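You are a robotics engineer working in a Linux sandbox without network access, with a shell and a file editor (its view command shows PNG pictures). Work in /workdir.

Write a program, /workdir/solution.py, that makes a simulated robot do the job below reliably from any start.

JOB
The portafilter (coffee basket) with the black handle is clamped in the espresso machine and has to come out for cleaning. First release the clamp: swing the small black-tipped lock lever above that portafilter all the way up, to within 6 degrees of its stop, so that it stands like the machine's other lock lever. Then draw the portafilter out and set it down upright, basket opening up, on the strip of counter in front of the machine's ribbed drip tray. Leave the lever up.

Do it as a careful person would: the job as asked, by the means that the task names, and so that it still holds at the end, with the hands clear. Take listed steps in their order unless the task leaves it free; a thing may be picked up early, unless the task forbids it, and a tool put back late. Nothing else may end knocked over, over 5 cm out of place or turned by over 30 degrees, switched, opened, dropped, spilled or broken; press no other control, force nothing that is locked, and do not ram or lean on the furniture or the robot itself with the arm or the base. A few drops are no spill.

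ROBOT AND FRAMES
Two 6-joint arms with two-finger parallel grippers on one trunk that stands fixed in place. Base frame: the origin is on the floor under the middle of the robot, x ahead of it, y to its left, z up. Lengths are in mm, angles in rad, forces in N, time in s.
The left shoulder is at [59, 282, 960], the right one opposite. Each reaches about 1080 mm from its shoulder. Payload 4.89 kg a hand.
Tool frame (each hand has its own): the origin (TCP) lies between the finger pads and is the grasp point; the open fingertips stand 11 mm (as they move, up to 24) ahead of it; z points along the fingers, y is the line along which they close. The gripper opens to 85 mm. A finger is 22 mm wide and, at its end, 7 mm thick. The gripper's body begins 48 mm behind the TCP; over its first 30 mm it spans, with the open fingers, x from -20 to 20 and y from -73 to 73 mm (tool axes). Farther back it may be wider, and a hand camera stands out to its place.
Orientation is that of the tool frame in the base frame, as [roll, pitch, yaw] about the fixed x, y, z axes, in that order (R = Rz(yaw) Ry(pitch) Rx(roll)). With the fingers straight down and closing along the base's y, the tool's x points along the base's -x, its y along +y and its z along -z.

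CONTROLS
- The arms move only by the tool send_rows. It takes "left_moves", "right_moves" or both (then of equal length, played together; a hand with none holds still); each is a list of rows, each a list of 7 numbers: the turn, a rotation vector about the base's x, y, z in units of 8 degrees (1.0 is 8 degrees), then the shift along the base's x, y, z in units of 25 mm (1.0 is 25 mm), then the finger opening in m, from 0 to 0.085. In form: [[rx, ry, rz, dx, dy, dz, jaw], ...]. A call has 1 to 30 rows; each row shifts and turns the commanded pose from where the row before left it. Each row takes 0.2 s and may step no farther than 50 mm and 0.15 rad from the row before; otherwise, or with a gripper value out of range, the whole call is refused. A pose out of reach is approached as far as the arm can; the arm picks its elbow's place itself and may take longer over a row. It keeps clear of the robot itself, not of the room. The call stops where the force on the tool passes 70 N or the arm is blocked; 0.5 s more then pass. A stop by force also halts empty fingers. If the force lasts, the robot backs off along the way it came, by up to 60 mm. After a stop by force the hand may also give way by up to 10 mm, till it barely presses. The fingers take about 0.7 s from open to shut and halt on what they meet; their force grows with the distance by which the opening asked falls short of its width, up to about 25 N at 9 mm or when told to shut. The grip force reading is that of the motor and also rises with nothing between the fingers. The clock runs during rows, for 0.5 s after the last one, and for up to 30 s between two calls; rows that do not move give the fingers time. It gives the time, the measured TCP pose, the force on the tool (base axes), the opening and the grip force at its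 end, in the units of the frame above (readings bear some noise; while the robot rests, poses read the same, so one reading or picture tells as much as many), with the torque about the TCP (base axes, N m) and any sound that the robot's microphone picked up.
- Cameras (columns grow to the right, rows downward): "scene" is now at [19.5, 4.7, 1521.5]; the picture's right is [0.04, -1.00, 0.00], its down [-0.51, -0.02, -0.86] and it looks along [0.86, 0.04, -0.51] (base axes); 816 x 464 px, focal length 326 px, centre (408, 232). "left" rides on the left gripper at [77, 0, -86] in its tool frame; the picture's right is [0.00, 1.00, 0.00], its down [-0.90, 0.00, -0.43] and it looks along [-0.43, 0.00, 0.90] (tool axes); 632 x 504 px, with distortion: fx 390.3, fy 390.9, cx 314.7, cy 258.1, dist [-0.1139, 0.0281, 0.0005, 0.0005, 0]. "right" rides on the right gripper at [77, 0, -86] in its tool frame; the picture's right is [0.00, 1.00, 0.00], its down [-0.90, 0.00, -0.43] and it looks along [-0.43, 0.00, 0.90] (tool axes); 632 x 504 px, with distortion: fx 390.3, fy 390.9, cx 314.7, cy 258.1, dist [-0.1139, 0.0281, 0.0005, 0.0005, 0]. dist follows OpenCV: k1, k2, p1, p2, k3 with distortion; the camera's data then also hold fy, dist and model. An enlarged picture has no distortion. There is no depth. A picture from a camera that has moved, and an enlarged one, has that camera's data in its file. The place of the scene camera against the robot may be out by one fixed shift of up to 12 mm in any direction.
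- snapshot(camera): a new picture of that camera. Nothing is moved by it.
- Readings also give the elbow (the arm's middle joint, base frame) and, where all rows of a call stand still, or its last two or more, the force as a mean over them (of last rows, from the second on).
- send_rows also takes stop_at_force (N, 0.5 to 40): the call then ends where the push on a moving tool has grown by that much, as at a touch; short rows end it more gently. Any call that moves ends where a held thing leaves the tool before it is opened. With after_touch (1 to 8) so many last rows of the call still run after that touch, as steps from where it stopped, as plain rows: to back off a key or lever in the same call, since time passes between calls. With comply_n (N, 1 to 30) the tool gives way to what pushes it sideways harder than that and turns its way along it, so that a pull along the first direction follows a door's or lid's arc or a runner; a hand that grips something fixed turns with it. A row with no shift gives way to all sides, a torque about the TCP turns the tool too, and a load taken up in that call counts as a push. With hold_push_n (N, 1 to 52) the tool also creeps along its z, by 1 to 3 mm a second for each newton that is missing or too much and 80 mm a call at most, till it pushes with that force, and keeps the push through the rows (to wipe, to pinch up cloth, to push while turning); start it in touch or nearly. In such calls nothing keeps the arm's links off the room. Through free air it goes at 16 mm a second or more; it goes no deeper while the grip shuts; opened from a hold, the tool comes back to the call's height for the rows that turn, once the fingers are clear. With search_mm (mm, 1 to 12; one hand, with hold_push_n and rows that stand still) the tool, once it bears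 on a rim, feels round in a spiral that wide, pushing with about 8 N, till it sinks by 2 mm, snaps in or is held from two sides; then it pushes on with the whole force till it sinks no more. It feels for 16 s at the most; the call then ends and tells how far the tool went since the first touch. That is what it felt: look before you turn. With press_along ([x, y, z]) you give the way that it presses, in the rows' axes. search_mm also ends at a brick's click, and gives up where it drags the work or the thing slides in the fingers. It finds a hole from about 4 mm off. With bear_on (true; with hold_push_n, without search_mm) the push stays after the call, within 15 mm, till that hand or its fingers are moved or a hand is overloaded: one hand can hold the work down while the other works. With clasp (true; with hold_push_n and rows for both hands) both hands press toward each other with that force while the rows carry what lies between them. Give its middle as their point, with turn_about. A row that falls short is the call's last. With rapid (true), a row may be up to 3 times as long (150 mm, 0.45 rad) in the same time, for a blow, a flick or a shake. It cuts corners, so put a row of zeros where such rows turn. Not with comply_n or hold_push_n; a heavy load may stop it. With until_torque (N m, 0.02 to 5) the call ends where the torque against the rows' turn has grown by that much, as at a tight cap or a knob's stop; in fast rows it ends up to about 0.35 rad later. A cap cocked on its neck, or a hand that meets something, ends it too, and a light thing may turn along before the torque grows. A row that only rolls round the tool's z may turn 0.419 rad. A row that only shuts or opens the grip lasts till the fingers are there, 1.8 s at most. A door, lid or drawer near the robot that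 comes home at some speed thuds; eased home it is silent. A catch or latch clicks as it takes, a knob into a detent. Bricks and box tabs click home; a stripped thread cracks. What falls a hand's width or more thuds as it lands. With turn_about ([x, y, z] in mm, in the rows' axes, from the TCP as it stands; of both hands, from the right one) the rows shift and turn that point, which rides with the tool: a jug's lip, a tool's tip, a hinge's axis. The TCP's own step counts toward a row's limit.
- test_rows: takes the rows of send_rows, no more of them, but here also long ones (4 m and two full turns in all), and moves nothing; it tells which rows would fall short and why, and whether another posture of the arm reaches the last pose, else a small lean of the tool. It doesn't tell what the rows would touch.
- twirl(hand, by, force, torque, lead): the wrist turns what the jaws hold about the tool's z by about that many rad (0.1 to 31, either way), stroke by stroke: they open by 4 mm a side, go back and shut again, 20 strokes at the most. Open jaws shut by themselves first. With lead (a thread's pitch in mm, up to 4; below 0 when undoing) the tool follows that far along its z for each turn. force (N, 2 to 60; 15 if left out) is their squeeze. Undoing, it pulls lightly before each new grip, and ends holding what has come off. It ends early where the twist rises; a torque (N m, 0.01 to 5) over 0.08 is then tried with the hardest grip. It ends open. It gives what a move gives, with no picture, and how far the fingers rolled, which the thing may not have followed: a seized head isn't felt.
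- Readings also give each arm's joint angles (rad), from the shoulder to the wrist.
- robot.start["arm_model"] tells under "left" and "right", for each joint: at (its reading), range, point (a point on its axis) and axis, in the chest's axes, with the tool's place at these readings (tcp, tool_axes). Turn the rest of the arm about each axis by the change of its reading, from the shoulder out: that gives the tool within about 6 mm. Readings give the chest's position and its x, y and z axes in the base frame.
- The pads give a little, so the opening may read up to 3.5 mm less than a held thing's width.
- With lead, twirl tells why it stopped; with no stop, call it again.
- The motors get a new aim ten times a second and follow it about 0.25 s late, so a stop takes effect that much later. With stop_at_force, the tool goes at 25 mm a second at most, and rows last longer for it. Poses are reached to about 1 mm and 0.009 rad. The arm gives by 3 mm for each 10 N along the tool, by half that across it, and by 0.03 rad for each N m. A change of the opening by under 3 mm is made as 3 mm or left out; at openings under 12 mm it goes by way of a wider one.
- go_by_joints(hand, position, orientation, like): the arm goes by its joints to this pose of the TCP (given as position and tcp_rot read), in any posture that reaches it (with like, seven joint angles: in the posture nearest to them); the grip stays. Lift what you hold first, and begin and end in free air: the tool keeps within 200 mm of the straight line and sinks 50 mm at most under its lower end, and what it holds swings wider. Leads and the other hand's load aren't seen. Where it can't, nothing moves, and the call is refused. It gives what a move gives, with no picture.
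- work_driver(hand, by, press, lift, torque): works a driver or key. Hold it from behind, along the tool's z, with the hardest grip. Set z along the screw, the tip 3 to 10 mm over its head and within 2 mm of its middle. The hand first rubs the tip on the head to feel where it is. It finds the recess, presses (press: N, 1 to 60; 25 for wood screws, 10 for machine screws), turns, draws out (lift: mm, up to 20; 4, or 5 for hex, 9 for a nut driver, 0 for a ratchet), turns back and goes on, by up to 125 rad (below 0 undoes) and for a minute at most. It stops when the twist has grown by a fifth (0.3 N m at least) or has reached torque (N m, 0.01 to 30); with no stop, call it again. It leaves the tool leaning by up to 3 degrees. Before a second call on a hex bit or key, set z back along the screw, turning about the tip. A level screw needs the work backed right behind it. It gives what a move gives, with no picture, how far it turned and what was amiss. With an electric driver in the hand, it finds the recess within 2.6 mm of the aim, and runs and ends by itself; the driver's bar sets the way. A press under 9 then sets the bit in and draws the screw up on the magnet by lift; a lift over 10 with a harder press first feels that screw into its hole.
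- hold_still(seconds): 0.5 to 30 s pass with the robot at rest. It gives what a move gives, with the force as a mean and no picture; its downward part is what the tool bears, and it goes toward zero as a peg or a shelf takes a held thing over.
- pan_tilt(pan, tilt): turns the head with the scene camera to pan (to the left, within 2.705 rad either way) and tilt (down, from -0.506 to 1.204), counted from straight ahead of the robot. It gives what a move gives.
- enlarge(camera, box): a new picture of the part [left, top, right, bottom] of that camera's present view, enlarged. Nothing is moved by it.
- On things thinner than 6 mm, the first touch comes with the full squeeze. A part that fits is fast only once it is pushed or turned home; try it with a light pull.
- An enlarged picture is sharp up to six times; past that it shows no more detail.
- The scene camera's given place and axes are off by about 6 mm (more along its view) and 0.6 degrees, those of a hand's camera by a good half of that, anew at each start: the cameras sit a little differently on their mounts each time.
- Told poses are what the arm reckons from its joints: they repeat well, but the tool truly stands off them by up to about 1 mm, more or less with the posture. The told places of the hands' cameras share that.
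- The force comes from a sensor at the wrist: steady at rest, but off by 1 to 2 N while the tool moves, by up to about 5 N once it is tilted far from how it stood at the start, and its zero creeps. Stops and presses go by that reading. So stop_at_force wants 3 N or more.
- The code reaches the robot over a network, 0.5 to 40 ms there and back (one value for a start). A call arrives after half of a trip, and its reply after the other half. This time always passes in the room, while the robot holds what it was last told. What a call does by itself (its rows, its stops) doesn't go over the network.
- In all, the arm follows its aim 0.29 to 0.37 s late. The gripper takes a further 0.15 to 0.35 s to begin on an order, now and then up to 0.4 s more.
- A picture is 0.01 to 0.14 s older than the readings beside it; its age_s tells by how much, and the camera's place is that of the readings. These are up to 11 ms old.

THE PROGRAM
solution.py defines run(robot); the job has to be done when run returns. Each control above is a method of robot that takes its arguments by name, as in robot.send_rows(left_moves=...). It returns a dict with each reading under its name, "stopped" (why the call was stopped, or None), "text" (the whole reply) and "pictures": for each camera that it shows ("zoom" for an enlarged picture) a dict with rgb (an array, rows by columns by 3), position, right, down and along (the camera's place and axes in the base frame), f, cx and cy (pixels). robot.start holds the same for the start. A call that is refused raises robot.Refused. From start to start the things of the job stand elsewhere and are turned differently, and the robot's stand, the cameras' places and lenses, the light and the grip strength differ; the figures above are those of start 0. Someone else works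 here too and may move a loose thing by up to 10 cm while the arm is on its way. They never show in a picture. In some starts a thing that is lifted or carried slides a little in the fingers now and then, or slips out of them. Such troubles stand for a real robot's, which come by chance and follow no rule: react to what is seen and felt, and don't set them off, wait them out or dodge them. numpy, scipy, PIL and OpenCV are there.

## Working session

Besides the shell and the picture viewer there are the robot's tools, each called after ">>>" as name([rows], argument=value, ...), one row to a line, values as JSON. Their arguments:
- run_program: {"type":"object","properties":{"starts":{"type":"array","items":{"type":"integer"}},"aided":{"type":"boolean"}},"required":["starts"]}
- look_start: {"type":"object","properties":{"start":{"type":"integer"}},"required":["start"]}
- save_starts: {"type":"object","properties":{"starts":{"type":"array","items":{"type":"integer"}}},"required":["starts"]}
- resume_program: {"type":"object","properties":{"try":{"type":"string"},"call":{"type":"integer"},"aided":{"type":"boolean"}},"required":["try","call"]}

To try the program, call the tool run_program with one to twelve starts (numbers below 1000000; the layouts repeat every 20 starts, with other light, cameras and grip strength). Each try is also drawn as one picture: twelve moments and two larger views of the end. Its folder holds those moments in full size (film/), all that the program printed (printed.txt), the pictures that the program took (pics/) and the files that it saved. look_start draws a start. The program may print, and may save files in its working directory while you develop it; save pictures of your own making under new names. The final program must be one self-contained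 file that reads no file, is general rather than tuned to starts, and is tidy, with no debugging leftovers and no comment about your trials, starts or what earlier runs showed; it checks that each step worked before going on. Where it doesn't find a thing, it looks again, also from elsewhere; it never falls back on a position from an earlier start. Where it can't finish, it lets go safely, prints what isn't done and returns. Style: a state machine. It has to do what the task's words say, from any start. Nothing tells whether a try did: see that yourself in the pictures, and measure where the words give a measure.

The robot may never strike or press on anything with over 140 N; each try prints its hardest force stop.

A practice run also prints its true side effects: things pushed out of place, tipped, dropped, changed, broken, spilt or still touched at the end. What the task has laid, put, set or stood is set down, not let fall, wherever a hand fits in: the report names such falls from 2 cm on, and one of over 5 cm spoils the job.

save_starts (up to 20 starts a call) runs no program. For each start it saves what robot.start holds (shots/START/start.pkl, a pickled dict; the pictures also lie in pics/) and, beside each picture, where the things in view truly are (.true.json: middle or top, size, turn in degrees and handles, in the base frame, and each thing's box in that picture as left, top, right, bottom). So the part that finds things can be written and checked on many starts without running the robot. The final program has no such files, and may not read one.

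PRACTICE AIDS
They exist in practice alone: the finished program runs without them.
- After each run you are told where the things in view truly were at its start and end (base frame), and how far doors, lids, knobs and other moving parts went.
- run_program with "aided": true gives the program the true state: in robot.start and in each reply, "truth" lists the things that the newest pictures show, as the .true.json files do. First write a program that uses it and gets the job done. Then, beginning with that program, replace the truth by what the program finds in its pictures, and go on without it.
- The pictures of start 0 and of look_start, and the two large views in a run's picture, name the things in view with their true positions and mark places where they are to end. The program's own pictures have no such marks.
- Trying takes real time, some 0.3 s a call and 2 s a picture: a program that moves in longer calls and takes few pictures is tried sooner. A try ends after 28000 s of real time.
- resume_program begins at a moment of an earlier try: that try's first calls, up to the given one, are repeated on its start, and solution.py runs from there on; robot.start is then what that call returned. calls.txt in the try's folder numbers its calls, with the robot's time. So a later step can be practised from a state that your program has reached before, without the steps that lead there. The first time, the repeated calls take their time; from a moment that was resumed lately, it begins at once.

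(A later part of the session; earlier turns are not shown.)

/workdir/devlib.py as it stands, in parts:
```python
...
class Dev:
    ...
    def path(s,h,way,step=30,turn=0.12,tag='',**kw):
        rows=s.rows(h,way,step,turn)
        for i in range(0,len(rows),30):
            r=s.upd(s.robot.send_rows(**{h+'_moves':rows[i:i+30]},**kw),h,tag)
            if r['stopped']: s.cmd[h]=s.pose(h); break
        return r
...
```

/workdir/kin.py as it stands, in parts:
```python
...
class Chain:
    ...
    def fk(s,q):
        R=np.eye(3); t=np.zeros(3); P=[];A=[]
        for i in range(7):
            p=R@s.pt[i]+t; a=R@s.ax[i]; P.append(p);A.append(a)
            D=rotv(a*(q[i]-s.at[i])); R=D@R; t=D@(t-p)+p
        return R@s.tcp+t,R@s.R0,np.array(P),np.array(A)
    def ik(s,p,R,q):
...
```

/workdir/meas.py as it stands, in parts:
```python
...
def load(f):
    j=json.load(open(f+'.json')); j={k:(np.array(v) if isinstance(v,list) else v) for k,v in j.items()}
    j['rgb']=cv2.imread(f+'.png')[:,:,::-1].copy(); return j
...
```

```bash
cd /workdir && cp solution.py collect_v1.py && cat > main.py <<'E'
"""Unclamp the black-handled portafilter, draw it out and stand it in front of the drip tray.

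Lengths are in mm and angles in degrees, unless they go to the robot.

Machine frame: the origin lies midway between the two lock levers' pivots, x points into the
machine, y to the left and z up.
Portafilter frame: the origin lies in the basket's middle at the height of the handle's axis,
and x points from the handle to the basket.
"""
from enum import Enum, auto

import cv2
import numpy as np
from scipy.spatial.transform import Rotation

# The espresso machine and the counter it stands on (machine frame).
PANEL_X, PANEL_HALF, PANEL_LOW, PANEL_HIGH = 5.0, 345.0, 35.7, 135.2
KEY_X, KEY_Z, KEYS_HALF_WIDTH, KEY_HALF_HEIGHT = -5.0, 76.0, 47.3, 11.4
GROUP_Y = 125.0
LEVER_DOWN, LEVER_UP = -31.2, 23.8
KNOB_PROFILE = [(-58.8, 7.1), (-87.9, 11.5), (-99.5, 7.6)]
SEAT_X, SEAT_Z = 67.0, -124.8
TRAY_Z, TRAY_FRONT, TRAY_BACK = -266.0, -93.0, 187.0
COUNTER_Z, COUNTER_FRONT = -335.0, -223.0
STRIP_HALF = 350.0

# The portafilter (its own frame).
HANDLE_PROFILE = [(-153.0, 9.6), (-140.0, 13.1), (-110.0, 12.7), (-70.0, 11.1), (-52.5, 6.3)]
HANDLE_MIDDLE, HANDLE_HEIGHT, BASKET_RADIUS = -105.0, 20.0, 36.5
GRIP_POINT = np.array([-98.0, 0.0, 4.0])
GRIP_PITCH = 25.0
GRIP_WIDTHS = (17.0, 32.0)

# The robot.
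JAW_OPEN, JAW_AROUND_HANDLE = 85.0, 50.0
CAMERA_UP_POSTURE = [0.0, -0.4, 0.0, 1.9, -0.2, -1.57, 0.0]
HAND_MOUNT_SPREAD = [3.0, 3.0, 7.0, 0.35, 0.35, 0.35]
NO_MOUNT_ERROR = np.zeros(6)

LEVER_TOLERANCE = 3.0
LEVER_FORCES = (12, 25, 40)
MIN_SUPPORT = 0.45
MAX_VISITS = 5


# ---------------------------------------------------------------------------- geometry

def turned(x=0.0, y=0.0, z=0.0):
    """The rotation matrix of a rotation vector given in degrees."""
    return Rotation.from_rotvec([x, y, z], degrees=True).as_matrix()


class Pose:
    """A rigid placement; a @ b is the placement b, given in a's frame, in a's parent frame."""

    def __init__(self, place, axes=np.eye(3)):
        self.place = np.array(place, float)
        self.axes = axes

    @classmethod
    def upright(cls, x, y, z, heading=0.0):
        return cls([x, y, z], turned(z=heading))

    @property
    def heading(self):
        return np.degrees(np.arctan2(self.axes[1, 0], self.axes[0, 0]))

    def __matmul__(self, other):
        return Pose(self.apply(other.place), self.axes @ other.axes)

    def apply(self, points):
        return np.asarray(points) @ self.axes.T + self.place

    def inverse(self):
        return Pose(-self.place @ self.axes, self.axes.T)

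    def shifted(self, by):
        return Pose(self.place + by, self.axes)


def tool_pose(place, heading=0.0, pitch=0.0, roll=0.0):
    """A tool pose with the hand camera on top and the fingers pitched down along a heading."""
    level = np.array([[0.0, 0.0, 1.0], [0.0, -1.0, 0.0], [1.0, 0.0, 0.0]])
    return Pose(place, turned(z=heading) @ turned(y=pitch) @ turned(x=roll) @ level)


def lathe(profile):
    """Surface points of a body that is round about x, from its (x, radius) profile."""
    around = np.linspace(0, 2 * np.pi, 24, endpoint=False)
    return np.array([(x, r * np.cos(a), r * np.sin(a)) for x, r in profile for a in around])


def panel_outline():
    """Corners and edges of the dark panel and its two rows of light keys."""
    loops = [[(PANEL_X, -PANEL_HALF, PANEL_LOW), (PANEL_X, PANEL_HALF, PANEL_LOW),
              (PANEL_X, PANEL_HALF, PANEL_HIGH), (PANEL_X, -PANEL_HALF, PANEL_HIGH)]]
    for y in (-GROUP_Y, GROUP_Y):
        loops.append([(KEY_X, y + a * KEYS_HALF_WIDTH, KEY_Z + b * KEY_HALF_HEIGHT)
                      for a, b in ((1, 1), (1, -1), (-1, -1), (-1, 1))])
    corners, edges = [], []
    for loop in np.array(loops):
        for start, end in zip(loop, np.roll(loop, -1, axis=0)):
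            pieces = int(np.linalg.norm(end - start) // 35) + 1
            edges += [(len(corners) + i, len(corners) + i + 1) for i in range(pieces)]
            corners += list(np.linspace(start, end, pieces + 1))
    return np.array(corners), np.array(edges)


PANEL, PANEL_EDGES = panel_outline()
KNOB = lathe(KNOB_PROFILE)
HANDLE = lathe(HANDLE_PROFILE)


def lever_pose(side, angle):
    return Pose([0, side * GROUP_Y, 0], turned(y=angle))


def seat_pose(side):
    return Pose([SEAT_X, side * GROUP_Y, SEAT_Z])


# ---------------------------------------------------------------------------- vision

class Picture:
    """A camera picture as log brightness, with the camera's geometry."""

    def __init__(self, shot):
        self.camera = Pose(shot["position"],
                           np.column_stack([shot["right"], shot["down"], shot["along"]]))
        self.focal = np.array([shot["f"], shot.get("fy", shot["f"])])
        self.centre = np.array([shot["cx"], shot["cy"]]) - 0.5
        self.distortion = shot.get("dist", np.zeros(5))
        grey = np.mean(shot["rgb"], axis=2, dtype=np.float32)
        self.shade = np.log(cv2.GaussianBlur(grey, (0, 0), 0.8) + 40)

    def project(self, points, mount=NO_MOUNT_ERROR):
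        """Pixels of base-frame points; mount is the camera's shift and turn from its told pose."""
        camera = self.camera @ Pose(mount[:3], turned(*mount[3:]))
        local = camera.inverse().apply(points)
        depth = np.maximum(local[..., 2], 1)
        x, y = local[..., 0] / depth, local[..., 1] / depth
        k1, k2, p1, p2, k3 = self.distortion
        r2 = np.minimum(x * x + y * y, 4)
        radial = 1 + r2 * (k1 + r2 * (k2 + r2 * k3))
        bent = [x * radial + 2 * p1 * x * y + p2 * (r2 + 2 * x * x),
                y * radial + 2 * p2 * x * y + p1 * (r2 + 2 * y * y)]
        return np.stack(bent, axis=-1) * self.focal + self.centre

    def sample(self, pixels):
        """The shade at a grid of pixels; NaN outside the picture."""
        pixels = np.clip(pixels, -10, 10000).astype(np.float32)
        return cv2.remap(self.shade, pixels, None, cv2.INTER_LINEAR, borderValue=np.nan)

    def flatten(self, frame, x, y, z):
        """The shade over a grid of points of a frame, with the mean shade where unseen."""
        points = frame.apply(np.stack(np.broadcast_arrays(x, y, z), axis=-1))
        return np.nan_to_num(self.sample(self.project(points)), nan=self.shade.mean())

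    def outline(self, pose, shape, mount=NO_MOUNT_ERROR):
        """How the panel, a knob or the handle would lie in this picture."""
        return self, self.project(pose.apply(shape), mount), PANEL_EDGES if shape is PANEL else None


class EdgeMatch:
    """Points along an outline, each paired with the nearest step from dark to light."""

    def __init__(self, picture, pixels, edges, reach):
        if edges is None:
            hull = cv2.convexHull(pixels.astype(np.float32), returnPoints=False).ravel()
            edges = np.column_stack([hull, np.roll(hull, -1)])
        runs = pixels[edges[:, 1]] - pixels[edges[:, 0]]
        lengths = np.maximum(np.linalg.norm(runs, axis=1), 1e-6)
        spans = np.clip(lengths, 0.5, 60)
        ends = np.cumsum(spans)
        stations = np.arange(0.1, ends[-1], 4)
        edge = np.searchsorted(ends, stations)
        self.ends = edges[edge]
        self.share = ((ends[edge] - stations) / spans[edge])[:, None]
        self.normals = runs[edge, ::-1] * [1, -1] / lengths[edge, None]

        points = self.points(pixels)
        across = np.arange(-reach - 5, reach + 3)[:, None] * self.normals[:, None]
        profiles = picture.sample(points[:, None] + across)
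        self.seen = np.isfinite(profiles).all(axis=1)
        windows = np.lib.stride_tricks.sliding_window_view(np.nan_to_num(profiles), 8, axis=1)
        steps = windows[..., 6:].mean(axis=-1) - windows[..., :5].max(axis=-1)
        best = (steps * (1 - 0.5 * np.linspace(-1, 1, 2 * reach + 1) ** 2)).argmax(axis=1)
        each = np.arange(len(best))
        slopes = np.maximum(np.diff(windows[each, best, 3:], axis=1), 1e-4) ** 2
        offsets = best - reach + slopes @ [-1.5, -0.5, 0.5, 1.5] / slopes.sum(axis=1)
        self.found = self.seen & (steps[each, best] > 0.12)
        self.targets = points + offsets[:, None] * self.normals

    def points(self, pixels):
        return pixels[self.ends[:, 0]] * self.share + pixels[self.ends[:, 1]] * (1 - self.share)

    def errors(self, pixels):
        return ((self.points(pixels) - self.targets) * self.normals).sum(axis=1)[self.found]

    def support(self, pixels):
        """The share of the outline in view that lies on an edge of the picture."""
        return np.sum(np.abs(self.errors(pixels)) < 2) / max(self.seen.sum(), 15)


def fit_outlines(outlines, guess, spread, reaches=(16, 12, 8, 5, 4, 3)):
    """Adjust values about a guess till outlines(values) lie on their pictures' edges.

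    Returns the values and each outline's support.
    """
    def values(change):
        return np.asarray(guess, float) + change * spread

    def errors(change):
        pairs = zip(matches, outlines(values(change)))
        return np.concatenate([match.errors(pixels) for match, (_, pixels, _) in pairs])

    identity = np.eye(len(guess))
    change = np.zeros(len(guess))
    for reach in reaches:
        matches = [EdgeMatch(*outline, reach) for outline in outlines(values(change))]
        error = errors(change)
        slopes = np.column_stack([(errors(change + d) - error) / 1e-3 for d in 1e-3 * identity])
        step = np.zeros(len(guess))
        for scale in np.geomspace(reach, reach / 4, 15):
            weighted = slopes.T * 0.25 / (1 + ((error + slopes @ step) / scale) ** 2)
            step = -np.linalg.solve(weighted @ slopes + identity, weighted @ error + change)
        change = change + step
    pairs = zip(matches, outlines(values(change)))
    return values(change), np.array([match.support(pixels) for match, (_, pixels, _) in pairs])


def search_panel(picture, around, depths, headings, reach_y, reach_z, half_width):
    """Slide the panel's pattern over upright planes near a pose: (likeness, machine pose)."""
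    cell = 4
    y, z = np.meshgrid(np.arange(-half_width, half_width + 1, cell), np.arange(-28, 145, cell))
    pattern = np.ones(y.shape, np.float32)
    pattern[(abs(y) < PANEL_HALF) & (z > PANEL_LOW) & (z < PANEL_HIGH)] = 0
    pattern[(abs(abs(y) - GROUP_Y) < KEYS_HALF_WIDTH) & (abs(z - KEY_Z) < 13)] = 0.6
    pattern[(abs(y) < 52) & (abs(z - KEY_Z) < 18)] = -0.4  # the display
    pattern[(abs(y) < 42) & (abs(z - KEY_Z) < 11)] = 0.4  # its digits
    pattern = cv2.GaussianBlur(pattern, (0, 0), 1)

    y, z = np.meshgrid(np.arange(y.min() - reach_y, y.max() + reach_y + 1, cell),
                       np.arange(z.min() - reach_z, z.max() + reach_z + 1, cell))
    found = []
    for heading in headings:
        for depth in depths:
            plane = around @ Pose.upright(depth, 0, 0, heading)
            flat = cv2.GaussianBlur(picture.flatten(plane, PANEL_X, y, z), (0, 0), 1)
            scores = cv2.matchTemplate(flat - flat.mean(), pattern, cv2.TM_CCOEFF_NORMED)
            _, likeness, _, (column, row) = cv2.minMaxLoc(scores)
            offset = Pose([0, column * cell - reach_y, row * cell - reach_z])
            found.append((likeness, plane @ offset))
    return max(found, key=lambda item: item[0])


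def fit_panel(picture, machine):
    """The machine's pose as this one picture has it, and the support for it."""
    values, support = fit_outlines(
        lambda v: [picture.outline(machine @ Pose(v[:3], turned(*v[3:])), PANEL)],
        np.zeros(6), [30, 20, 20, 0.4, 0.2, 3], (24, 16, 12, 8, 5, 4, 3))
    return machine @ Pose.upright(*values[:3], values[5]), support[0]


def fit_lever(picture, machine, side, mount=NO_MOUNT_ERROR):
    """A lock lever's angle above the level, and the support for it."""
    def outlines(v):
        return [picture.outline(machine @ lever_pose(side, v[0]).shifted(v[1:]), KNOB, mount)]

    fits = [fit_outlines(outlines, [angle, 0, 0, 0], [6, 0.3, 1, 0.1], (12, 8, 5, 3))
            for angle in np.linspace(LEVER_DOWN, LEVER_UP, 12)]
    values, support = max(fits, key=lambda fit: fit[1][0])
    return values[0], support[0]


def fit_handle(pictures, machine, portafilter, spread, mount=NO_MOUNT_ERROR):
    """Refine a portafilter's pose in the machine frame: (pose, support)."""
    middle = Pose([HANDLE_MIDDLE, 0, 0])

    def moved(v):
        return portafilter @ middle @ Pose.upright(*v) @ middle.inverse()

    values, support = fit_outlines(
        lambda v: [picture.outline(machine @ moved(v), HANDLE, mount) for picture in pictures],
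        np.zeros(4), spread)
    return moved(values), support.mean()


def search_portafilter(picture, machine):
    """The portafilter's pose on the counter or the tray (machine frame), or None."""
    cell = 3
    x, y = np.meshgrid(np.arange(COUNTER_FRONT - 150, TRAY_BACK + 60, cell),
                       np.arange(-STRIP_HALF - 100, STRIP_HALF + 150, cell), indexing="ij")
    dx, dy = np.mgrid[-72:73:cell, -72:73:cell]
    found = []
    for level, near, far in ((COUNTER_Z, COUNTER_FRONT, TRAY_FRONT - 20),
                             (TRAY_Z, TRAY_FRONT, TRAY_BACK - 20)):
        height = level + HANDLE_HEIGHT
        flat = picture.flatten(machine, x, y, height)
        guesses = []
        for heading in range(-180, 180, 10):
            cos, sin = np.cos(np.radians(heading)), np.sin(np.radians(heading))
            along, across = dx * cos + dy * sin, dy * cos - dx * sin
            patches = [(abs(along) < 42) & (abs(across) < 8),
                       (abs(along) < 40) & (abs(across - 28) < 6),
                       (abs(along) < 40) & (abs(across + 28) < 6),
                       (abs(along + 66) < 5) & (abs(across) < 12)]
            inside, *beside = [cv2.filter2D(flat, -1, patch / patch.sum()) for patch in patches]
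            basket_x, basket_y = x - HANDLE_MIDDLE * cos, y - HANDLE_MIDDLE * sin
            contrast = (np.min(beside, axis=0) - inside) * (basket_x > near) * (basket_x < far)
            best = np.unravel_index(contrast.argmax(), contrast.shape)
            guesses.append((contrast[best], basket_x[best], basket_y[best], height, heading))
        for contrast, *guess in sorted(guesses)[-8:]:
            if contrast > 0.25:
                found.append(fit_handle([picture], machine, Pose.upright(*guess), [8, 8, 1, 8]))
    pose, support = max(found, key=lambda item: item[1], default=(None, 0))
    return pose if support > 0.6 else None


def is_bare(picture, machine, low_y, high_y):
    """Whether nothing stands on this stretch of the strip in front of the tray."""
    x, y = np.meshgrid(np.arange(COUNTER_FRONT + 25, TRAY_FRONT - 25, 2), np.arange(low_y, high_y, 2))
    flat = cv2.GaussianBlur(picture.flatten(machine, x, y, COUNTER_Z), (0, 0), 1)
    contrast = cv2.morphologyEx(flat, cv2.MORPH_GRADIENT, np.ones((5, 5)))
    return np.sum(contrast > 0.3) < 40


# ---------------------------------------------------------------------------- motion

class Rig:
    """The robot with its latest readings; moves are given as base-frame tool poses."""

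    def __init__(self, robot):
        self.robot = robot
        self.readings = dict(robot.start)

    def call(self, control, **arguments):
        reply = getattr(self.robot, control)(**arguments)
        self.readings.update(reply)
        return reply

    def pose(self, hand):
        axes = Rotation.from_euler("xyz", self.readings[f"{hand}_tcp_rot"]).as_matrix()
        return Pose(self.readings[f"{hand}_position"], axes)

    def width(self, hand):
        return self.readings[f"{hand}_width"]

    def look(self, camera):
        return Picture(self.call("snapshot", camera=camera)["pictures"][camera])

    def look_closer(self, overview, points):
        """An enlarged scene picture of what holds these points in the overview."""
        pixels = np.clip(overview.project(points), 0, overview.shade.shape[::-1])
        box = [int(v) for v in (*pixels.min(axis=0), *pixels.max(axis=0))]
        return Picture(self.call("enlarge", camera="scene", box=box)["pictures"]["zoom"])

    def follow(self, hand, poses, jaw, step=25.0, swing=0.12, **options):
        """Move straight from pose to pose; returns why the move stopped, or None."""
        rows, last = [], self.pose(hand)
        for pose in poses:
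            shift = pose.place - last.place
            turn = Rotation.from_matrix(pose.axes @ last.axes.T).as_rotvec()
            count = int(max(np.linalg.norm(shift) / step, np.linalg.norm(turn) / swing)) + 1
            row = np.r_[turn / np.radians(8) / count, shift / 25 / count, jaw / 1000]
            rows += [row.tolist()] * count
            last = pose
        for first in range(0, len(rows), 30):
            reply = self.call("send_rows", **{f"{hand}_moves": rows[first:first + 30]}, **options)
            if reply["stopped"]:
                return reply["stopped"]
        return None

    def set_jaw(self, hand, jaw):
        self.call("send_rows", **{f"{hand}_moves": [[0.0] * 6 + [jaw / 1000]]})

    def turn_camera_up(self, hand, pose):
        """Go to a pose by the joints, flipping the wrist so that the camera rides on top."""
        self.call("go_by_joints", hand=hand, position=pose.place.tolist(),
                  orientation=Rotation.from_matrix(pose.axes).as_euler("xyz").tolist(),
                  like=CAMERA_UP_POSTURE)


# ---------------------------------------------------------------------------- the job

class State(Enum):
    CLEAR_VIEW = auto()
    FIND_MACHINE = auto()
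    SURVEY = auto()
    CHECK_LEVER = auto()
    RAISE_LEVER = auto()
    GRASP = auto()
    DRAW_OUT = auto()
    CARRY = auto()
    SET_DOWN = auto()
    LET_GO = auto()
    INSPECT = auto()
    DONE = auto()


class CannotFinish(Exception):
    """The job can't go on; the message says why."""


class Job:
    """One method per state: it does the step, checks it and returns the next state."""

    def __init__(self, robot):
        self.rig = Rig(robot)
        self.visits = dict.fromkeys(State, 0)
        self.machine = None  # pose in the base frame
        self.side = None  # the portafilter's group: 1 left, -1 right
        self.hand = None
        self.mount = NO_MOUNT_ERROR  # of that hand's camera
        self.jaw = JAW_OPEN
        self.lever = LEVER_DOWN
        self.grip = tool_pose(GRIP_POINT, pitch=GRIP_PITCH)  # tool pose in the portafilter frame
        self.spots = []  # free poses for the portafilter on the strip, best first

    def step(self, state):
        self.visits[state] += 1
        if self.visits[state] > MAX_VISITS:
            raise CannotFinish(f"the step {state.name} keeps failing")
        return getattr(self, state.name.lower())()

    # Helpers; their poses are in the machine frame.

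    def tool(self):
        return self.machine.inverse() @ self.rig.pose(self.hand)

    def at(self, x, out, z, inward=0.0, pitch=0.0, roll=0.0):
        """A tool pose, `out` from the machine's middle toward the working arm's side."""
        return tool_pose([x, self.side * out, z], -self.side * inward, pitch, roll)

    def move(self, *poses, **options):
        poses = [self.machine @ pose for pose in poses]
        return self.rig.follow(self.hand, poses, self.jaw, **options)

    def travel(self, *poses, **options):
        """Move through free air, where nothing should be met."""
        stopped = self.move(*poses, **options)
        if stopped:
            raise CannotFinish(f"the arm was stopped on its way ({stopped})")

    def set_jaw(self, jaw):
        self.jaw = jaw
        self.rig.set_jaw(self.hand, jaw)

    def holds_handle(self):
        return self.jaw == 0 and GRIP_WIDTHS[0] < self.rig.width(self.hand) < GRIP_WIDTHS[1]

    def lever_is_up(self):
        return self.lever > LEVER_UP - LEVER_TOLERANCE

    def look_from(self, pose):
        self.travel(pose)
        return self.rig.look(self.hand)

    def view_station(self, pan, tilt):
        """An enlarged scene picture of the machine and its strip, with the machine's pose in it."""
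        self.rig.call("pan_tilt", pan=float(pan), tilt=tilt)
        overview = self.rig.look("scene")
        ahead = Pose.upright(0, 0, overview.camera.place[2] - 220, np.degrees(pan))
        likeness, machine = search_panel(overview, ahead, range(450, 1001, 20),
                                         range(-32, 33, 8), 400, 200, 368)
        if likeness < 0.7:
            return None, None
        bounds = [(x, y, z) for y in (-400, 400)
                  for x, z in ((0, PANEL_HIGH + 30), (COUNTER_FRONT - 50, COUNTER_Z))]
        picture = self.rig.look_closer(overview, machine.apply(bounds))
        machine, support = fit_panel(picture, machine)
        return (picture, machine) if support > MIN_SUPPORT else (None, None)

    # States.

    def clear_view(self):
        """Draw both hands back and apart, out of the scene camera's way."""
        for hand, place in (("left", [290, 420, 1370]), ("right", [290, -420, 1370])):
            if self.rig.follow(hand, [Pose(place, self.rig.pose(hand).axes)], JAW_OPEN):
                raise CannotFinish(f"the {hand} arm met something while drawing back")
        return State.FIND_MACHINE

    def find_machine(self):
        """Find the machine, the group that holds the black handle, and room on the strip."""
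        for pan, tilt in ((0, 0.5), (0.2, 0.4), (-0.2, 0.6), (0.6, 0.5), (-0.6, 0.5)):
            picture, machine = self.view_station(pan, tilt)
            if picture is None:
                continue
            support, side = max(
                (fit_handle([picture], machine, seat_pose(side), [3, 5, 5, 2])[1], side)
                for side in (1, -1))
            if support < MIN_SUPPORT:
                continue
            self.spots = [Pose.upright(-146, -side * across, COUNTER_Z + HANDLE_HEIGHT, -side * 66)
                          for across in (160, 200, 240)
                          if is_bare(picture, machine, *sorted(-side * (across + np.array([-240, 50]))))]
            if not self.spots:
                continue
            self.machine, self.side = machine, side
            self.hand = "left" if side > 0 else "right"
            self.rig.turn_camera_up(self.hand, self.at(-240, 170, -30, inward=15, pitch=5))
            return State.SURVEY
        raise CannotFinish("the machine with the black handle and a free strip wasn't found")

    def survey(self):
        """Measure the machine's pose and the hand camera's mount together, from three views."""
        aside = 15 * (self.visits[State.SURVEY] - 1)
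        pictures = [self.look_from(self.at(-215, 125 + aside, 30, inward=25))]
        likeness, machine = search_panel(pictures[0], self.machine, range(-40, 41, 8),
                                         range(-4, 5, 2), 40, 40, 188)
        if likeness < 0.6:
            return State.SURVEY
        pictures += [self.look_from(self.at(-200, 125 + aside, -60, inward=5, roll=roll))
                     for roll in (55, -55)]

        def outlines(v):
            pose = machine @ Pose.upright(*v[:4])
            parts = ((pose, PANEL), (pose @ seat_pose(self.side), HANDLE),
                     (pose @ lever_pose(self.side, v[4]), KNOB))
            return [picture.outline(*part, v[5:]) for part in parts for picture in pictures]

        values, support = fit_outlines(outlines, [0, 0, 0, 0, LEVER_DOWN, *NO_MOUNT_ERROR],
                                       [20, 20, 20, 3, 3, *HAND_MOUNT_SPREAD],
                                       (24, 20, 16, 12, 8, 5, 4, 3, 3))
        if support[:2 * len(pictures)].min() < MIN_SUPPORT:
            return State.SURVEY
        self.machine, self.mount = machine @ Pose.upright(*values[:4]), values[5:]
        return State.CHECK_LEVER

    def check_lever(self):
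        """Measure the lever's angle from above, where its knob stands out against the light band."""
        for out, z, inward in ((150, 25, 10), (190, 35, 25), (110, 15, 10)):
            picture = self.look_from(self.at(-190, out, z, inward))
            angle, support = fit_lever(picture, self.machine, self.side, self.mount)
            if support > MIN_SUPPORT:
                self.lever = angle
                return State.GRASP if self.lever_is_up() else State.RAISE_LEVER
        raise CannotFinish("the lock lever wasn't found")

    def raise_lever(self):
        """Push the knob up from below with shut fingers, along its arc, to its stop."""
        def under_knob(angle):
            knob = lever_pose(self.side, angle).apply([-84, 0, 0])
            return tool_pose(knob - [0, 0, 24])

        attempt = self.visits[State.RAISE_LEVER] - 1
        if attempt >= len(LEVER_FORCES):
            raise CannotFinish("the lock lever doesn't go all the way up")
        self.jaw = 0
        entry = under_knob(self.lever).shifted([0, 0, -12])
        self.travel(entry.shifted([-70, 0, 0]))
        self.travel(entry, step=5, stop_at_force=10)
        arc = [under_knob(angle) for angle in np.linspace(self.lever, LEVER_UP + 3, 8)]
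        self.move(*arc, step=4.5, stop_at_force=LEVER_FORCES[attempt])
        top = self.tool()
        self.travel(top.shifted([-8, 0, -15]), top.shifted([-80, 0, -20]), step=15)
        self.jaw = JAW_OPEN
        return State.CHECK_LEVER

    def grasp(self):
        """Take the handle from behind, where the hand camera shows it."""
        seat = seat_pose(self.side)
        self.jaw = JAW_AROUND_HANDLE
        for out, inward in ((160, 12), (200, 28), (110, 0)):
            picture = self.look_from(self.at(-160, out, -115, inward, GRIP_PITCH))
            portafilter, support = fit_handle([picture], self.machine, seat, [1, 1, 0.05, 1],
                                              self.mount)
            if support > MIN_SUPPORT:
                break
        else:
            return State.INSPECT
        target = portafilter @ self.grip
        before = target.shifted([-105, 0, 0])
        self.travel(before)
        if not self.move(target, step=5, stop_at_force=8):
            self.set_jaw(0)
            if self.holds_handle():
                return State.DRAW_OUT
            self.set_jaw(JAW_AROUND_HANDLE)
        self.travel(before, step=10)
        return State.GRASP

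    def draw_out(self):
        """Slide the portafilter straight off its shelf; let go if it is still held fast."""
        start = self.tool()
        outside = start.shifted([-105, 0, 1])
        stopped = self.move(outside, step=5, stop_at_force=10 + 6 * self.visits[State.DRAW_OUT])
        if not self.holds_handle():
            return State.LET_GO
        if not stopped:
            return State.CARRY
        if self.tool().place[0] < (seat_pose(self.side) @ self.grip).place[0] - 15:
            return State.DRAW_OUT
        self.set_jaw(JAW_AROUND_HANDLE)
        self.travel(outside, step=10)
        return State.CHECK_LEVER

    def carry(self):
        """Carry the portafilter low over the tray, turning it to lie along the strip."""
        way = [Pose.upright(-54, self.side * 93, -200, -self.side * 10),
               Pose.upright(-122, -self.side * 75, -212, -self.side * 50),
               self.spots[0].shifted([0, 0, 70])]
        for portafilter in way:
            stopped = self.move(portafilter @ self.grip, step=14, swing=0.08)
            if not self.holds_handle():
                return State.LET_GO
            if stopped:
                raise CannotFinish(f"the arm was stopped while carrying ({stopped})")
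        return State.SET_DOWN

    def set_down(self):
        """Lower the portafilter till the counter bears it and it sits level in the fingers."""
        rest = self.spots[0] @ self.grip
        pressed = rest.shifted([0, 0, -6])
        touched = self.move(rest.shifted([0, 0, 30]), step=5, stop_at_force=5)
        for force, step in ((5, 2), (8, 1.5), (8, 1.5)):
            if self.holds_handle() and self.tool().place[2] > rest.place[2] + 3:
                touched = self.move(pressed, step=step, stop_at_force=force)
        if not self.holds_handle() or self.tool().place[2] < rest.place[2] + 12:
            return State.LET_GO
        raise CannotFinish("the portafilter met something above the counter")

    def let_go(self):
        """Open the fingers and draw them back and up from the handle."""
        self.set_jaw(JAW_AROUND_HANDLE)
        tool = self.tool()
        self.travel((tool @ Pose([0, 0, -40])).shifted([0, 0, 30]), step=8)
        return State.INSPECT

    def inspect(self):
        """With the arm out of the way, see where the portafilter stands."""
        self.travel(self.at(-260, 100, -150, 30, GRIP_PITCH), self.at(-260, 400, -60, 10, GRIP_PITCH))
        bearing = np.arctan2(self.machine.place[1], self.machine.place[0])
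        for pan, tilt in ((0, 0.55), (0.2, 0.65), (-0.2, 0.45)):
            picture, machine = self.view_station(bearing + pan, tilt)
            portafilter = picture and search_portafilter(picture, machine)
            if portafilter:
                break
        else:
            raise CannotFinish("the portafilter isn't to be seen on the counter or the tray")
        if np.linalg.norm(portafilter.place - self.spots[0].place) < 30:
            return State.DONE
        raise CannotFinish("the portafilter doesn't stand on the strip")


def run(robot):
    job = Job(robot)
    state = State.CLEAR_VIEW
    try:
        while state is not State.DONE:
            state = job.step(state)
    except (CannotFinish, robot.Refused) as reason:
        print(f"Not done: {reason}")
E
cat > devtail.py <<'E'


# ---- development logging
import pickle as _pk, time as _time
np.set_printoptions(precision=2,suppress=True,linewidth=200)
def _L(*a):
    with open('log.txt','a') as f: print(*a,file=f)
Pose.__repr__=lambda s:f'Pose({s.place},{s.heading:.1f})'
def _wrap(name):
    f=globals()[name]
    def g(*a,**k):
        t=_time.process_time(); r=f(*a,**k); _L('     ',name,r,f'{_time.process_time()-t:.1f}s'); return r
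    globals()[name]=g
for _n in ('search_panel','fit_panel','fit_lever','fit_handle','search_portafilter','is_bare'):
    if _n in globals(): _wrap(_n)
_fo=fit_outlines
def fit_outlines(o,g,*a):
    r=_fo(o,g,*a)
    if len(g)>9: _L('      survey',r)
    return r
_call=Rig.call; _shots=[]; _cur=[None,None]; _cnt=[0]
def _c(s,control,**a):
    r=_call(s,control,**a); _cnt[0]+=1; j=_cur[1]
    h='left' if 'left_moves' in a or a.get('hand')=='left' else 'right'
    if r.get('pictures'):
        _shots.append(dict(state=_cur[0],pic=list(r['pictures'].values())[0],cam=list(r['pictures'])[0],truth=r.get('truth'),mount=j.mount,machine=j.machine and (j.machine.place,j.machine.axes),tool=(s.pose('right').place,s.pose('right').axes)))
        _pk.dump(_shots,open('data.pkl','wb'))
    else:
        odd={k:v for k,v in r.items() if not k.startswith(('left_','right_','left joints','right joints','chest','head','clock','text','truth','pictures','stopped'))}
        _L('  ',_cnt[0],control,r.get('clock'),j.tool().place if j.machine else r[h+'_position'],'F',r[h+'_contact_force'],'M',r[h+'_moment'],'w',r[h+'_width'],'g',r[h+'_finger_force'],(r['stopped'] or '')[:110],odd or '', 'LEANT' if 'leant' in r['text'] else '')
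    return r
Rig.call=_c
_step=Job.step
def _s(s,state):
    _cur[:]=state.name,s; _L(state.name); r=_step(s,state)
    if state.name in('FIND_MACHINE','SURVEY'): _L('   MACHINE',s.machine,s.mount)
    if r.name=='DONE': _L('DONE')
    return r
Job.step=_s
E
cat main.py devtail.py > solution.py; python -c "import solution"
```

```text
(no output)
```

>>> run_program(starts=[50,51])

```text
start 50: the program ran to its end; ended at 9 s after 6 calls; force stops 0; side effects: none; picture: runs/010_start50/film.png
truly, at the start (base frame, mm): right group lock lever middle [577.0, -15.0, 1287.0], turned to 55.0 degrees (shut 0.0, open 55.0); black portafilter middle [631.0, -15.0, 1187.0], turned -90.0 degrees; coffee station edge top [465.0, 130.0, 980.0], turned -90.0 degrees; steam wand middle [578.0, -170.0, 1370.0], slid to 0.0 (shut 0.0, open 105.0); steam knob middle [615.0, -170.0, 1395.0], turned to 0.0 degrees (shut 0.0, open 90.0); left group lock lever middle [574.0, 235.0, 1336.0], turned to 0.0 degrees (shut 0.0, open 55.0); right flush key middle [621.0, -48.0, 1390.0], slid to -0.0 (shut 0.0, open 4.0); right long key middle [621.0, -15.0, 1390.0], slid to -0.0 (shut 0.0, open 4.0); left flush key middle [621.0, 202.0, 1390.0], slid to -0.0 (shut 0.0, open 4.0); left long key middle [621.0, 235.0, 1390.0], slid to -0.0 (shut 0.0, open 4.0); left short key middle [621.0, 268.0, 1390.0], slid to -0.0 (shut 0.0, open 4.0); right short key middle [621.0, 18.0, 1390.0], slid to -0.0 (shut 0.0, open 4.0); espresso cup middle [699.0, -105.0, 1486.0], turned -180.0 degrees; hot water knob middle [615.0, 390.0, 1395.0], turned to 0.0 degrees (shut 0.0, open 90.0); espresso cup middle [699.0, -18.0, 1486.0], turned -180.0 degrees; cappuccino cup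 middle [699.0, 170.0, 1491.0], turned -180.0 degrees
truly, at the end (base frame, mm): right group lock lever middle [577.0, -15.0, 1287.0], turned to 55.0 degrees (shut 0.0, open 55.0); black portafilter middle [631.0, -15.0, 1187.0], turned -90.0 degrees; coffee station edge top [465.0, 130.0, 980.0], turned -90.0 degrees; hot water knob middle [615.0, 390.0, 1395.0], turned to 0.0 degrees (shut 0.0, open 90.0); left group lock lever middle [574.0, 235.0, 1336.0], turned to 0.0 degrees (shut 0.0, open 55.0); left short key middle [621.0, 268.0, 1390.0], slid to -0.0 (shut 0.0, open 4.0); left long key middle [621.0, 235.0, 1390.0], slid to -0.0 (shut 0.0, open 4.0); steam wand middle [578.0, -170.0, 1370.0], slid to 0.0 (shut 0.0, open 105.0); left flush key middle [621.0, 202.0, 1390.0], slid to -0.0 (shut 0.0, open 4.0); steam knob middle [615.0, -170.0, 1395.0], turned to 0.0 degrees (shut 0.0, open 90.0); grinder single dose key middle [685.0, -392.0, 1260.0], slid to -0.0 (shut 0.0, open 4.0); grinder double dose key middle [685.0, -448.0, 1260.0], slid to -0.0 (shut 0.0, open 4.0); cappuccino cup middle [699.0, 400.0, 1491.0], turned -180.0 degrees; steel milk jug middle [459.0, -226.0, 1030.0], turned 20.0 degrees; bean hopper gate middle [740.0, -420.0, 1376.0], slid to 35.0 (shut 0.0, open 35.0)
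truly, parts that move: right group lock lever turns from 0 (shut) to 55 (open) degrees: 55 at the start, 55 to 55 on the way, 55 at the end; steam wand slides from 0 (shut) to 105 (open) mm: 0 at the start, 0 to 0 on the way, 0 at the end; steam knob turns from 0 (shut) to 90 (open) degrees: 0 at the start, 0 to 0 on the way, 0 at the end; left group lock lever turns from 0 (shut) to 55 (open) degrees: 0 at the start, 0 to 0 on the way, 0 at the end; right flush key slides from 0 (shut) to 4 (open) mm: -0 at the start, -0 to -0 on the way, -0 at the end; right long key slides from 0 (shut) to 4 (open) mm: -0 at the start, -0 to -0 on the way, -0 at the end; left flush key slides from 0 (shut) to 4 (open) mm: -0 at the start, -0 to -0 on the way, -0 at the end; left long key slides from 0 (shut) to 4 (open) mm: -0 at the start, -0 to -0 on the way, -0 at the end
Not done: it found no way there; nothing moved

start 51: the program ran to its end; ended at 9 s after 6 calls; force stops 0; side effects: none; picture: runs/010_start51/film.png
truly, at the start (base frame, mm): right group lock lever middle [677.0, -15.0, 1287.0], turned to 55.0 degrees (shut 0.0, open 55.0); black portafilter middle [731.0, -15.0, 1187.0], turned -90.0 degrees; coffee station edge top [565.0, 130.0, 980.0], turned -90.0 degrees; steam wand middle [678.0, -170.0, 1370.0], slid to 0.0 (shut 0.0, open 105.0); left group lock lever middle [674.0, 235.0, 1336.0], turned to 0.0 degrees (shut 0.0, open 55.0); steam knob middle [715.0, -170.0, 1395.0], turned to 0.0 degrees (shut 0.0, open 90.0); right flush key middle [721.0, -48.0, 1390.0], slid to -0.0 (shut 0.0, open 4.0); right long key middle [721.0, -15.0, 1390.0], slid to -0.0 (shut 0.0, open 4.0); left flush key middle [721.0, 202.0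, 1390.0], slid to -0.0 (shut 0.0, open 4.0); left long key middle [721.0, 235.0, 1390.0], slid to -0.0 (shut 0.0, open 4.0); right short key middle [721.0, 18.0, 1390.0], slid to -0.0 (shut 0.0, open 4.0); left short key middle [721.0, 268.0, 1390.0], slid to -0.0 (shut 0.0, open 4.0); hot water knob middle [716.0, 390.0, 1395.0], turned to 0.0 degrees (shut 0.0, open 90.0); espresso cup middle [799.0, -105.0, 1486.0], turned 180.0 degrees
truly, at the end (base frame, mm): right group lock lever middle [677.0, -15.0, 1287.0], turned to 55.0 degrees (shut 0.0, open 55.0); black portafilter middle [731.0, -15.0, 1187.0], turned -90.0 degrees; coffee station edge top [565.0, 130.0, 980.0], turned -90.0 degrees; left group lock lever middle [674.0, 235.0, 1336.0], turned to 0.0 degrees (shut 0.0, open 55.0); hot water knob middle [716.0, 390.0, 1395.0], turned to 0.0 degrees (shut 0.0, open 90.0)
truly, parts that move: right group lock lever turns from 0 (shut) to 55 (open) degrees: 55 at the start, 55 to 55 on the way, 55 at the end; steam wand slides from 0 (shut) to 105 (open) mm: 0 at the start, 0 to 0 on the way, 0 at the end; left group lock lever turns from 0 (shut) to 55 (open) degrees: 0 at the start, 0 to 0 on the way, 0 at the end; steam knob turns from 0 (shut) to 90 (open) degrees: 0 at the start, 0 to 0 on the way, 0 at the end; right flush key slides from 0 (shut) to 4 (open) mm: -0 at the start, -0 to -0 on the way, -0 at the end; right long key slides from 0 (shut) to 4 (open) mm: -0 at the start, -0 to -0 on the way, -0 at the end; left flush key slides from 0 (shut) to 4 (open) mm: -0 at the start, -0 to -0 on the way, -0 at the end; left long key slides from 0 (shut) to 4 (open) mm: -0 at the start, -0 to -0 on the way, -0 at the end
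Not done: it found no way there; nothing moved
```

```bash
cd /workdir && cat runs/010_start5*/log.txt; cat runs/010_start50/calls.txt; cat > t5.py <<'E'
from clear import *
np.set_printoptions(precision=2,suppress=True,linewidth=200)
s=pickle.load(open('shots/4/start.pkl','rb'))
c=Chain(s['arm_model']['right'])
def dev(a,p,hd,pt):
    a=np.array(a,float);p=np.array(p,float)
    q0=c.ik(a,np.diag([-1,1,-1.]),s['right_joint angles'])
    q1=c.ik(p,tool(hd,pt),[.5,-.3,0,1.5,-.8,-1.57,0])
    if q0 is None or q1 is None: return -1
    P=np.array([c.fk(q0+(q1-q0)*t)[0] for t in np.linspace(0,1,30)])
    u=(p-a)/np.linalg.norm(p-a); t=np.clip((P-a)@u,0,np.linalg.norm(p-a))
    return round(np.linalg.norm(P-a-t[:,None]*u,axis=1).max())
for a,off,hd,pt in (([290,-420,1370],[-240,-170,-30],15,5),([280,-370,1330],[-240,-170,-50],15,0),([280,-330,1330],[-240,-180,-65],10,10)):
    print([dev(a,np.array([x,y,1315])+off,hd,pt) for x in(623,723) for y in (10,110)])
for a in ([290,-420,1370],[280,-370,1330],[320,-400,1300]):
  for p in ([400,-200,1270],[400,-300,1270],[380,-250,1250]):
    print(a,p,[[dev(a,p,hd,pt) for hd in (0,15,30)] for pt in (0,25,50,75)])
E
python t5.py
```

```text
CLEAR_VIEW
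   1 send_rows 2.9 [289.4, 419.4, 1370.4] F [-0.3, -0.5, 0.5] M [0.09, -0.04, 0.01] w 85.1 g 0.0   
   2 send_rows 6.2 [290.4, -419.8, 1370.2] F [-0.3, -0.2, -0.2] M [0.03, -0.03, 0.0] w 85.1 g 0.1   
FIND_MACHINE
   3 pan_tilt 7.3 [290.4, -419.7, 1370.3] F [-0.3, 0.0, -0.1] M [0.0, -0.04, 0.01] w 85.1 g 0.0   
      search_panel (0.9087156653404236, Pose([ 610.   108.  1325.3],0.0)) 1.3s
      fit_panel (Pose([ 613.82  107.   1323.92],0.8), np.float64(0.9230769230769231)) 0.0s
      fit_handle (Pose([  66.97  126.56 -123.89],-0.0), np.float64(0.034482758620689655)) 0.0s
      fit_handle (Pose([  67.16 -123.05 -124.53],-0.3), np.float64(0.9615384615384616)) 0.0s
      is_bare True 0.0s
      is_bare True 0.0s
      is_bare True 0.0s
CLEAR_VIEW
   1 send_rows 3.0 [289.7, 420.2, 1369.2] F [-0.7, -0.8, 0.3] M [0.12, -0.08, -0.01] w 85.2 g 0.1   
   2 send_rows 6.3 [290.7, -419.1, 1370.2] F [0.0, 0.5, 0.0] M [-0.08, -0.01, 0.02] w 85.2 g 0.0   
FIND_MACHINE
   3 pan_tilt 7.4 [290.9, -419.0, 1370.3] F [0.0, 0.4, -0.1] M [-0.06, -0.01, 0.01] w 85.2 g 0.0   
      search_panel (0.9183615446090698, Pose([ 710.   116.  1321.2],0.0)) 1.3s
      fit_panel (Pose([ 714.99  114.74 1320.98],1.4), np.float64(0.9318181818181818)) 0.0s
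      fit_handle (Pose([  67.45  126.88 -121.73],0.2), np.float64(0.07142857142857142)) 0.0s
      fit_handle (Pose([  67.07 -123.71 -124.89],-0.2), np.float64(0.88)) 0.0s
      is_bare True 0.0s
      is_bare True 0.0s
      is_bare True 0.0s
1 2.9 s send_rows
2 6.2 s send_rows
3 7.3 s pan_tilt
4 7.3 s snapshot
5 8.6 s enlarge
[215, 219, 204, 207]
[228, 224, 223, 220]
[277, 263, 267, 264]
[290, -420, 1370] [400, -200, 1270] [[257, 206, 138], [258, 225, 181], [253, 238, 218], [248, 244, 240]]
[290, -420, 1370] [400, -300, 1270] [[235, -1, -1], [252, 188, 174], [264, 238, 216], [267, 261, 255]]
[290, -420, 1370] [380, -250, 1250] [[266, 174, -1], [272, 216, 166], [269, 246, 222], [266, 260, 254]]
[280, -370, 1330] [400, -200, 1270] [[266, 220, 160], [267, 237, 195], [262, 246, 227], [254, 250, 245]]
[280, -370, 1330] [400, -300, 1270] [[252, -1, -1], [266, 202, 189], [275, 249, 227], [278, 272, 265]]
[280, -370, 1330] [380, -250, 1250] [[277, 191, -1], [281, 227, 180], [277, 254, 229], [271, 265, 259]]
[320, -400, 1300] [400, -200, 1270] [[244, 196, 133], [244, 211, 167], [238, 221, 201], [230, 226, 220]]
[320, -400, 1300] [400, -300, 1270] [[230, -1, -1], [243, 179, 174], [252, 225, 203], [254, 248, 241]]
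[320, -400, 1300] [380, -250, 1250] [[256, 165, -1], [259, 202, 155], [254, 230, 205], [249, 243, 236]]
```

```bash
cd /workdir && cat > t6.py <<'E'
from clear import *
import main
np.set_printoptions(precision=2,suppress=True,linewidth=200)
print(main.tool_pose([0,0,0],15,5).axes-tool(15,5))
s=pickle.load(open('shots/4/start.pkl','rb'))
c=Chain(s['arm_model']['right']); rng=np.random.default_rng(0)
for p in ([374,-63,1294],[475,-55,1291]):
    S=set()
    for k in range(150):
        q=rng.uniform(c.range[:,0],c.range[:,1]); q=c.ik(np.array(p,float),tool(16,5),q)
        if q is None: continue
        q=(q-c.range[:,0])%(2*np.pi)+c.range[:,0]; q[2]=0
        if (q<=c.range[:,1]+1e-6).all(): S.add(tuple(np.round(q,1).tolist()))
    print(p,S)
E
python t6.py; grep -h -A1 joints runs/00[89]*/log.txt | cut -c1-70; grep -h joints runs/00[89]*/calls.txt
```

```text
[[ 0.  0.  0.]
 [ 0. -0.  0.]
 [ 0.  0. -0.]]
[374, -63, 1294] {(-1.4, -1.5, 0.0, 1.7, -0.6, 0.1, 0.7), (0.8, -0.3, 0.0, 1.7, -0.2, -2.1, 0.1)}
[475, -55, 1291] {(0.6, -0.1, 0.0, 1.6, -0.2, -1.9, 0.0)}
joints right t 9.3 p [432.9, -169.5, 1250.3] F [-1.2, -2.1, 1.1] M [0.
   q [0.421, -0.389, 0.0, 1.864, -0.276, -1.81, 0.042]
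--
joints right t 9.9 p [382.9, -119.9, 1250.1] F [5.9, 1.3, -0.5] M [0.0
   q [0.731, -0.318, 0.0, 1.822, -0.267, -2.119, 0.106]
--
joints right t 9.8 p [383.3, -69.8, 1250.2] F [-0.9, -0.5, 0.2] M [-0.
   q [0.86, -0.185, 0.0, 1.726, -0.253, -2.244, 0.14]
--
joints right t 9.5 p [482.7, -70.0, 1250.0] F [1.1, -1.5, 1.7] M [-0.0
   q [0.642, -0.089, 0.0, 1.644, -0.209, -2.028, 0.087]
--
joints right t 9.7 p [483.4, -170.3, 1249.8] F [-2.7, -1.0, -0.5] M [0
   q [0.337, -0.304, 0.0, 1.813, -0.237, -1.73, 0.03]
--
joints right t 9.9 p [382.9, -70.0, 1249.9] F [-1.9, 4.3, 2.2] M [-0.1
   q [0.862, -0.183, 0.0, 1.726, -0.253, -2.246, 0.141]
--
joints right t 9.7 p [433.3, -69.6, 1250.1] F [-1.2, -1.3, 2.4] M [-0.
   q [0.742, -0.143, 0.0, 1.689, -0.23, -2.129, 0.108]
--
joints right t 10.2 p [432.9, -70.0, 1250.0] F [1.3, 1.7, -4.0] M [0.1
   q [0.744, -0.145, 0.0, 1.693, -0.223, -2.129, 0.11]
--
joints right t 9.2 p [382.5, -170.0, 1249.9] F [3.0, -4.4, 2.2] M [0.1
   q [0.539, -0.459, 0.0, 1.904, -0.311, -1.929, 0.07]
--
joints right t 9.8 p [432.9, -119.8, 1249.7] F [0.3, 3.0, -2.1] M [0.0
   q [0.606, -0.267, 0.0, 1.789, -0.237, -1.993, 0.077]
--
joints right t 9.7 p [433.0, -119.5, 1250.0] F [3.1, 5.0, -1.5] M [-0.
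   q [0.606, -0.265, 0.0, 1.784, -0.244, -1.993, 0.084]
--
joints right t 10.0 p [383.2, -119.6, 1250.0] F [1.8, 4.4, 3.8] M [-0.
   q [0.731, -0.314, 0.0, 1.817, -0.276, -2.121, 0.108]
--
joints right t 11.1 p [383.1, -160.1, 1265.1] F [-2.0, 0.2, 2.1] M [-0
   q [0.478, -0.543, 0.0, 2.009, -0.105, -1.789, 0.003]
--
joints right t 11.5 p [382.9, -60.4, 1265.3] F [-2.7, 4.1, -1.1] M [-0
   q [0.833, -0.267, 0.0, 1.85, 0.012, -2.143, 0.0]
--
joints right t 11.1 p [483.0, -60.2, 1264.7] F [0.0, 1.3, 1.5] M [-0.0
   q [0.611, -0.157, 0.0, 1.766, 0.038, -1.918, -0.002]
--
joints right t 10.9 p [482.5, -160.0, 1265.0] F [-3.0, 2.2, -1.0] M [-
   q [0.295, -0.37, 0.0, 1.918, -0.023, -1.604, 0.0]
--
joints right t 10.5 p [433.2, -160.1, 1265.3] F [-3.5, 1.6, 1.0] M [-0
   q [0.37, -0.463, 0.0, 1.969, -0.066, -1.681, -0.002]
--
joints right t 11.2 p [433.2, -109.7, 1265.3] F [1.1, 0.3, 0.3] M [0.0
   q [0.567, -0.34, 0.0, 1.901, -0.009, -1.876, -0.003]
3 9.3 s go_by_joints
3 9.9 s go_by_joints
3 9.8 s go_by_joints
3 9.5 s go_by_joints
3 9.7 s go_by_joints
3 9.9 s go_by_joints
3 9.7 s go_by_joints
3 10.2 s go_by_joints
3 9.2 s go_by_joints
3 9.8 s go_by_joints
3 9.7 s go_by_joints
3 10.0 s go_by_joints
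6 11.1 s go_by_joints
6 11.5 s go_by_joints
6 11.1 s go_by_joints
6 10.9 s go_by_joints
6 10.5 s go_by_joints
6 11.2 s go_by_joints
```

```bash
cd /workdir && cat > solution.py <<'E'
import sys; sys.path.insert(0,'/workdir')
from main import *
def run(robot):
    rig=Rig(robot); down=rig.pose('right').axes
    rig.follow('left',[Pose([290,420,1370],down)],85)
    for A in ([290,-420,1370],[280,-370,1330],[290,-400,1290],[290,-420,1330]):
        rig.follow('right',[Pose(A,down)],85); q0=list(rig.readings['right_joint angles']); res=[]
        for T,like in (([380,-60,1290],[.8,-.3,0,1.7,-.2,-2.1,.1]),([380,-60,1290],CAMERA_UP_POSTURE),([380,-160,1260],CAMERA_UP_POSTURE),([380,-220,1240],CAMERA_UP_POSTURE)):
            p=tool_pose(T,12,8)
            try:
                rig.call('go_by_joints',hand='right',position=T,orientation=Rotation.from_matrix(p.axes).as_euler('xyz').tolist(),like=like); res.append('ok')
            except robot.Refused as e: res.append('NO'); continue
            try: rig.call('go_by_joints',hand='right',position=A,orientation=[3.1415,0,3.1415],like=q0)
            except robot.Refused as e:
                res.append('noback'); rig.follow('right',[tool_pose([383,-160,1265],15,0)],85)
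                rig.call('go_by_joints',hand='right',position=[280,-370,1330],orientation=[3.1415,0,3.1415],like=q0); rig.follow('right',[Pose(A,down)],85)
        print(A,res)
E
```

```text
(no output)
```

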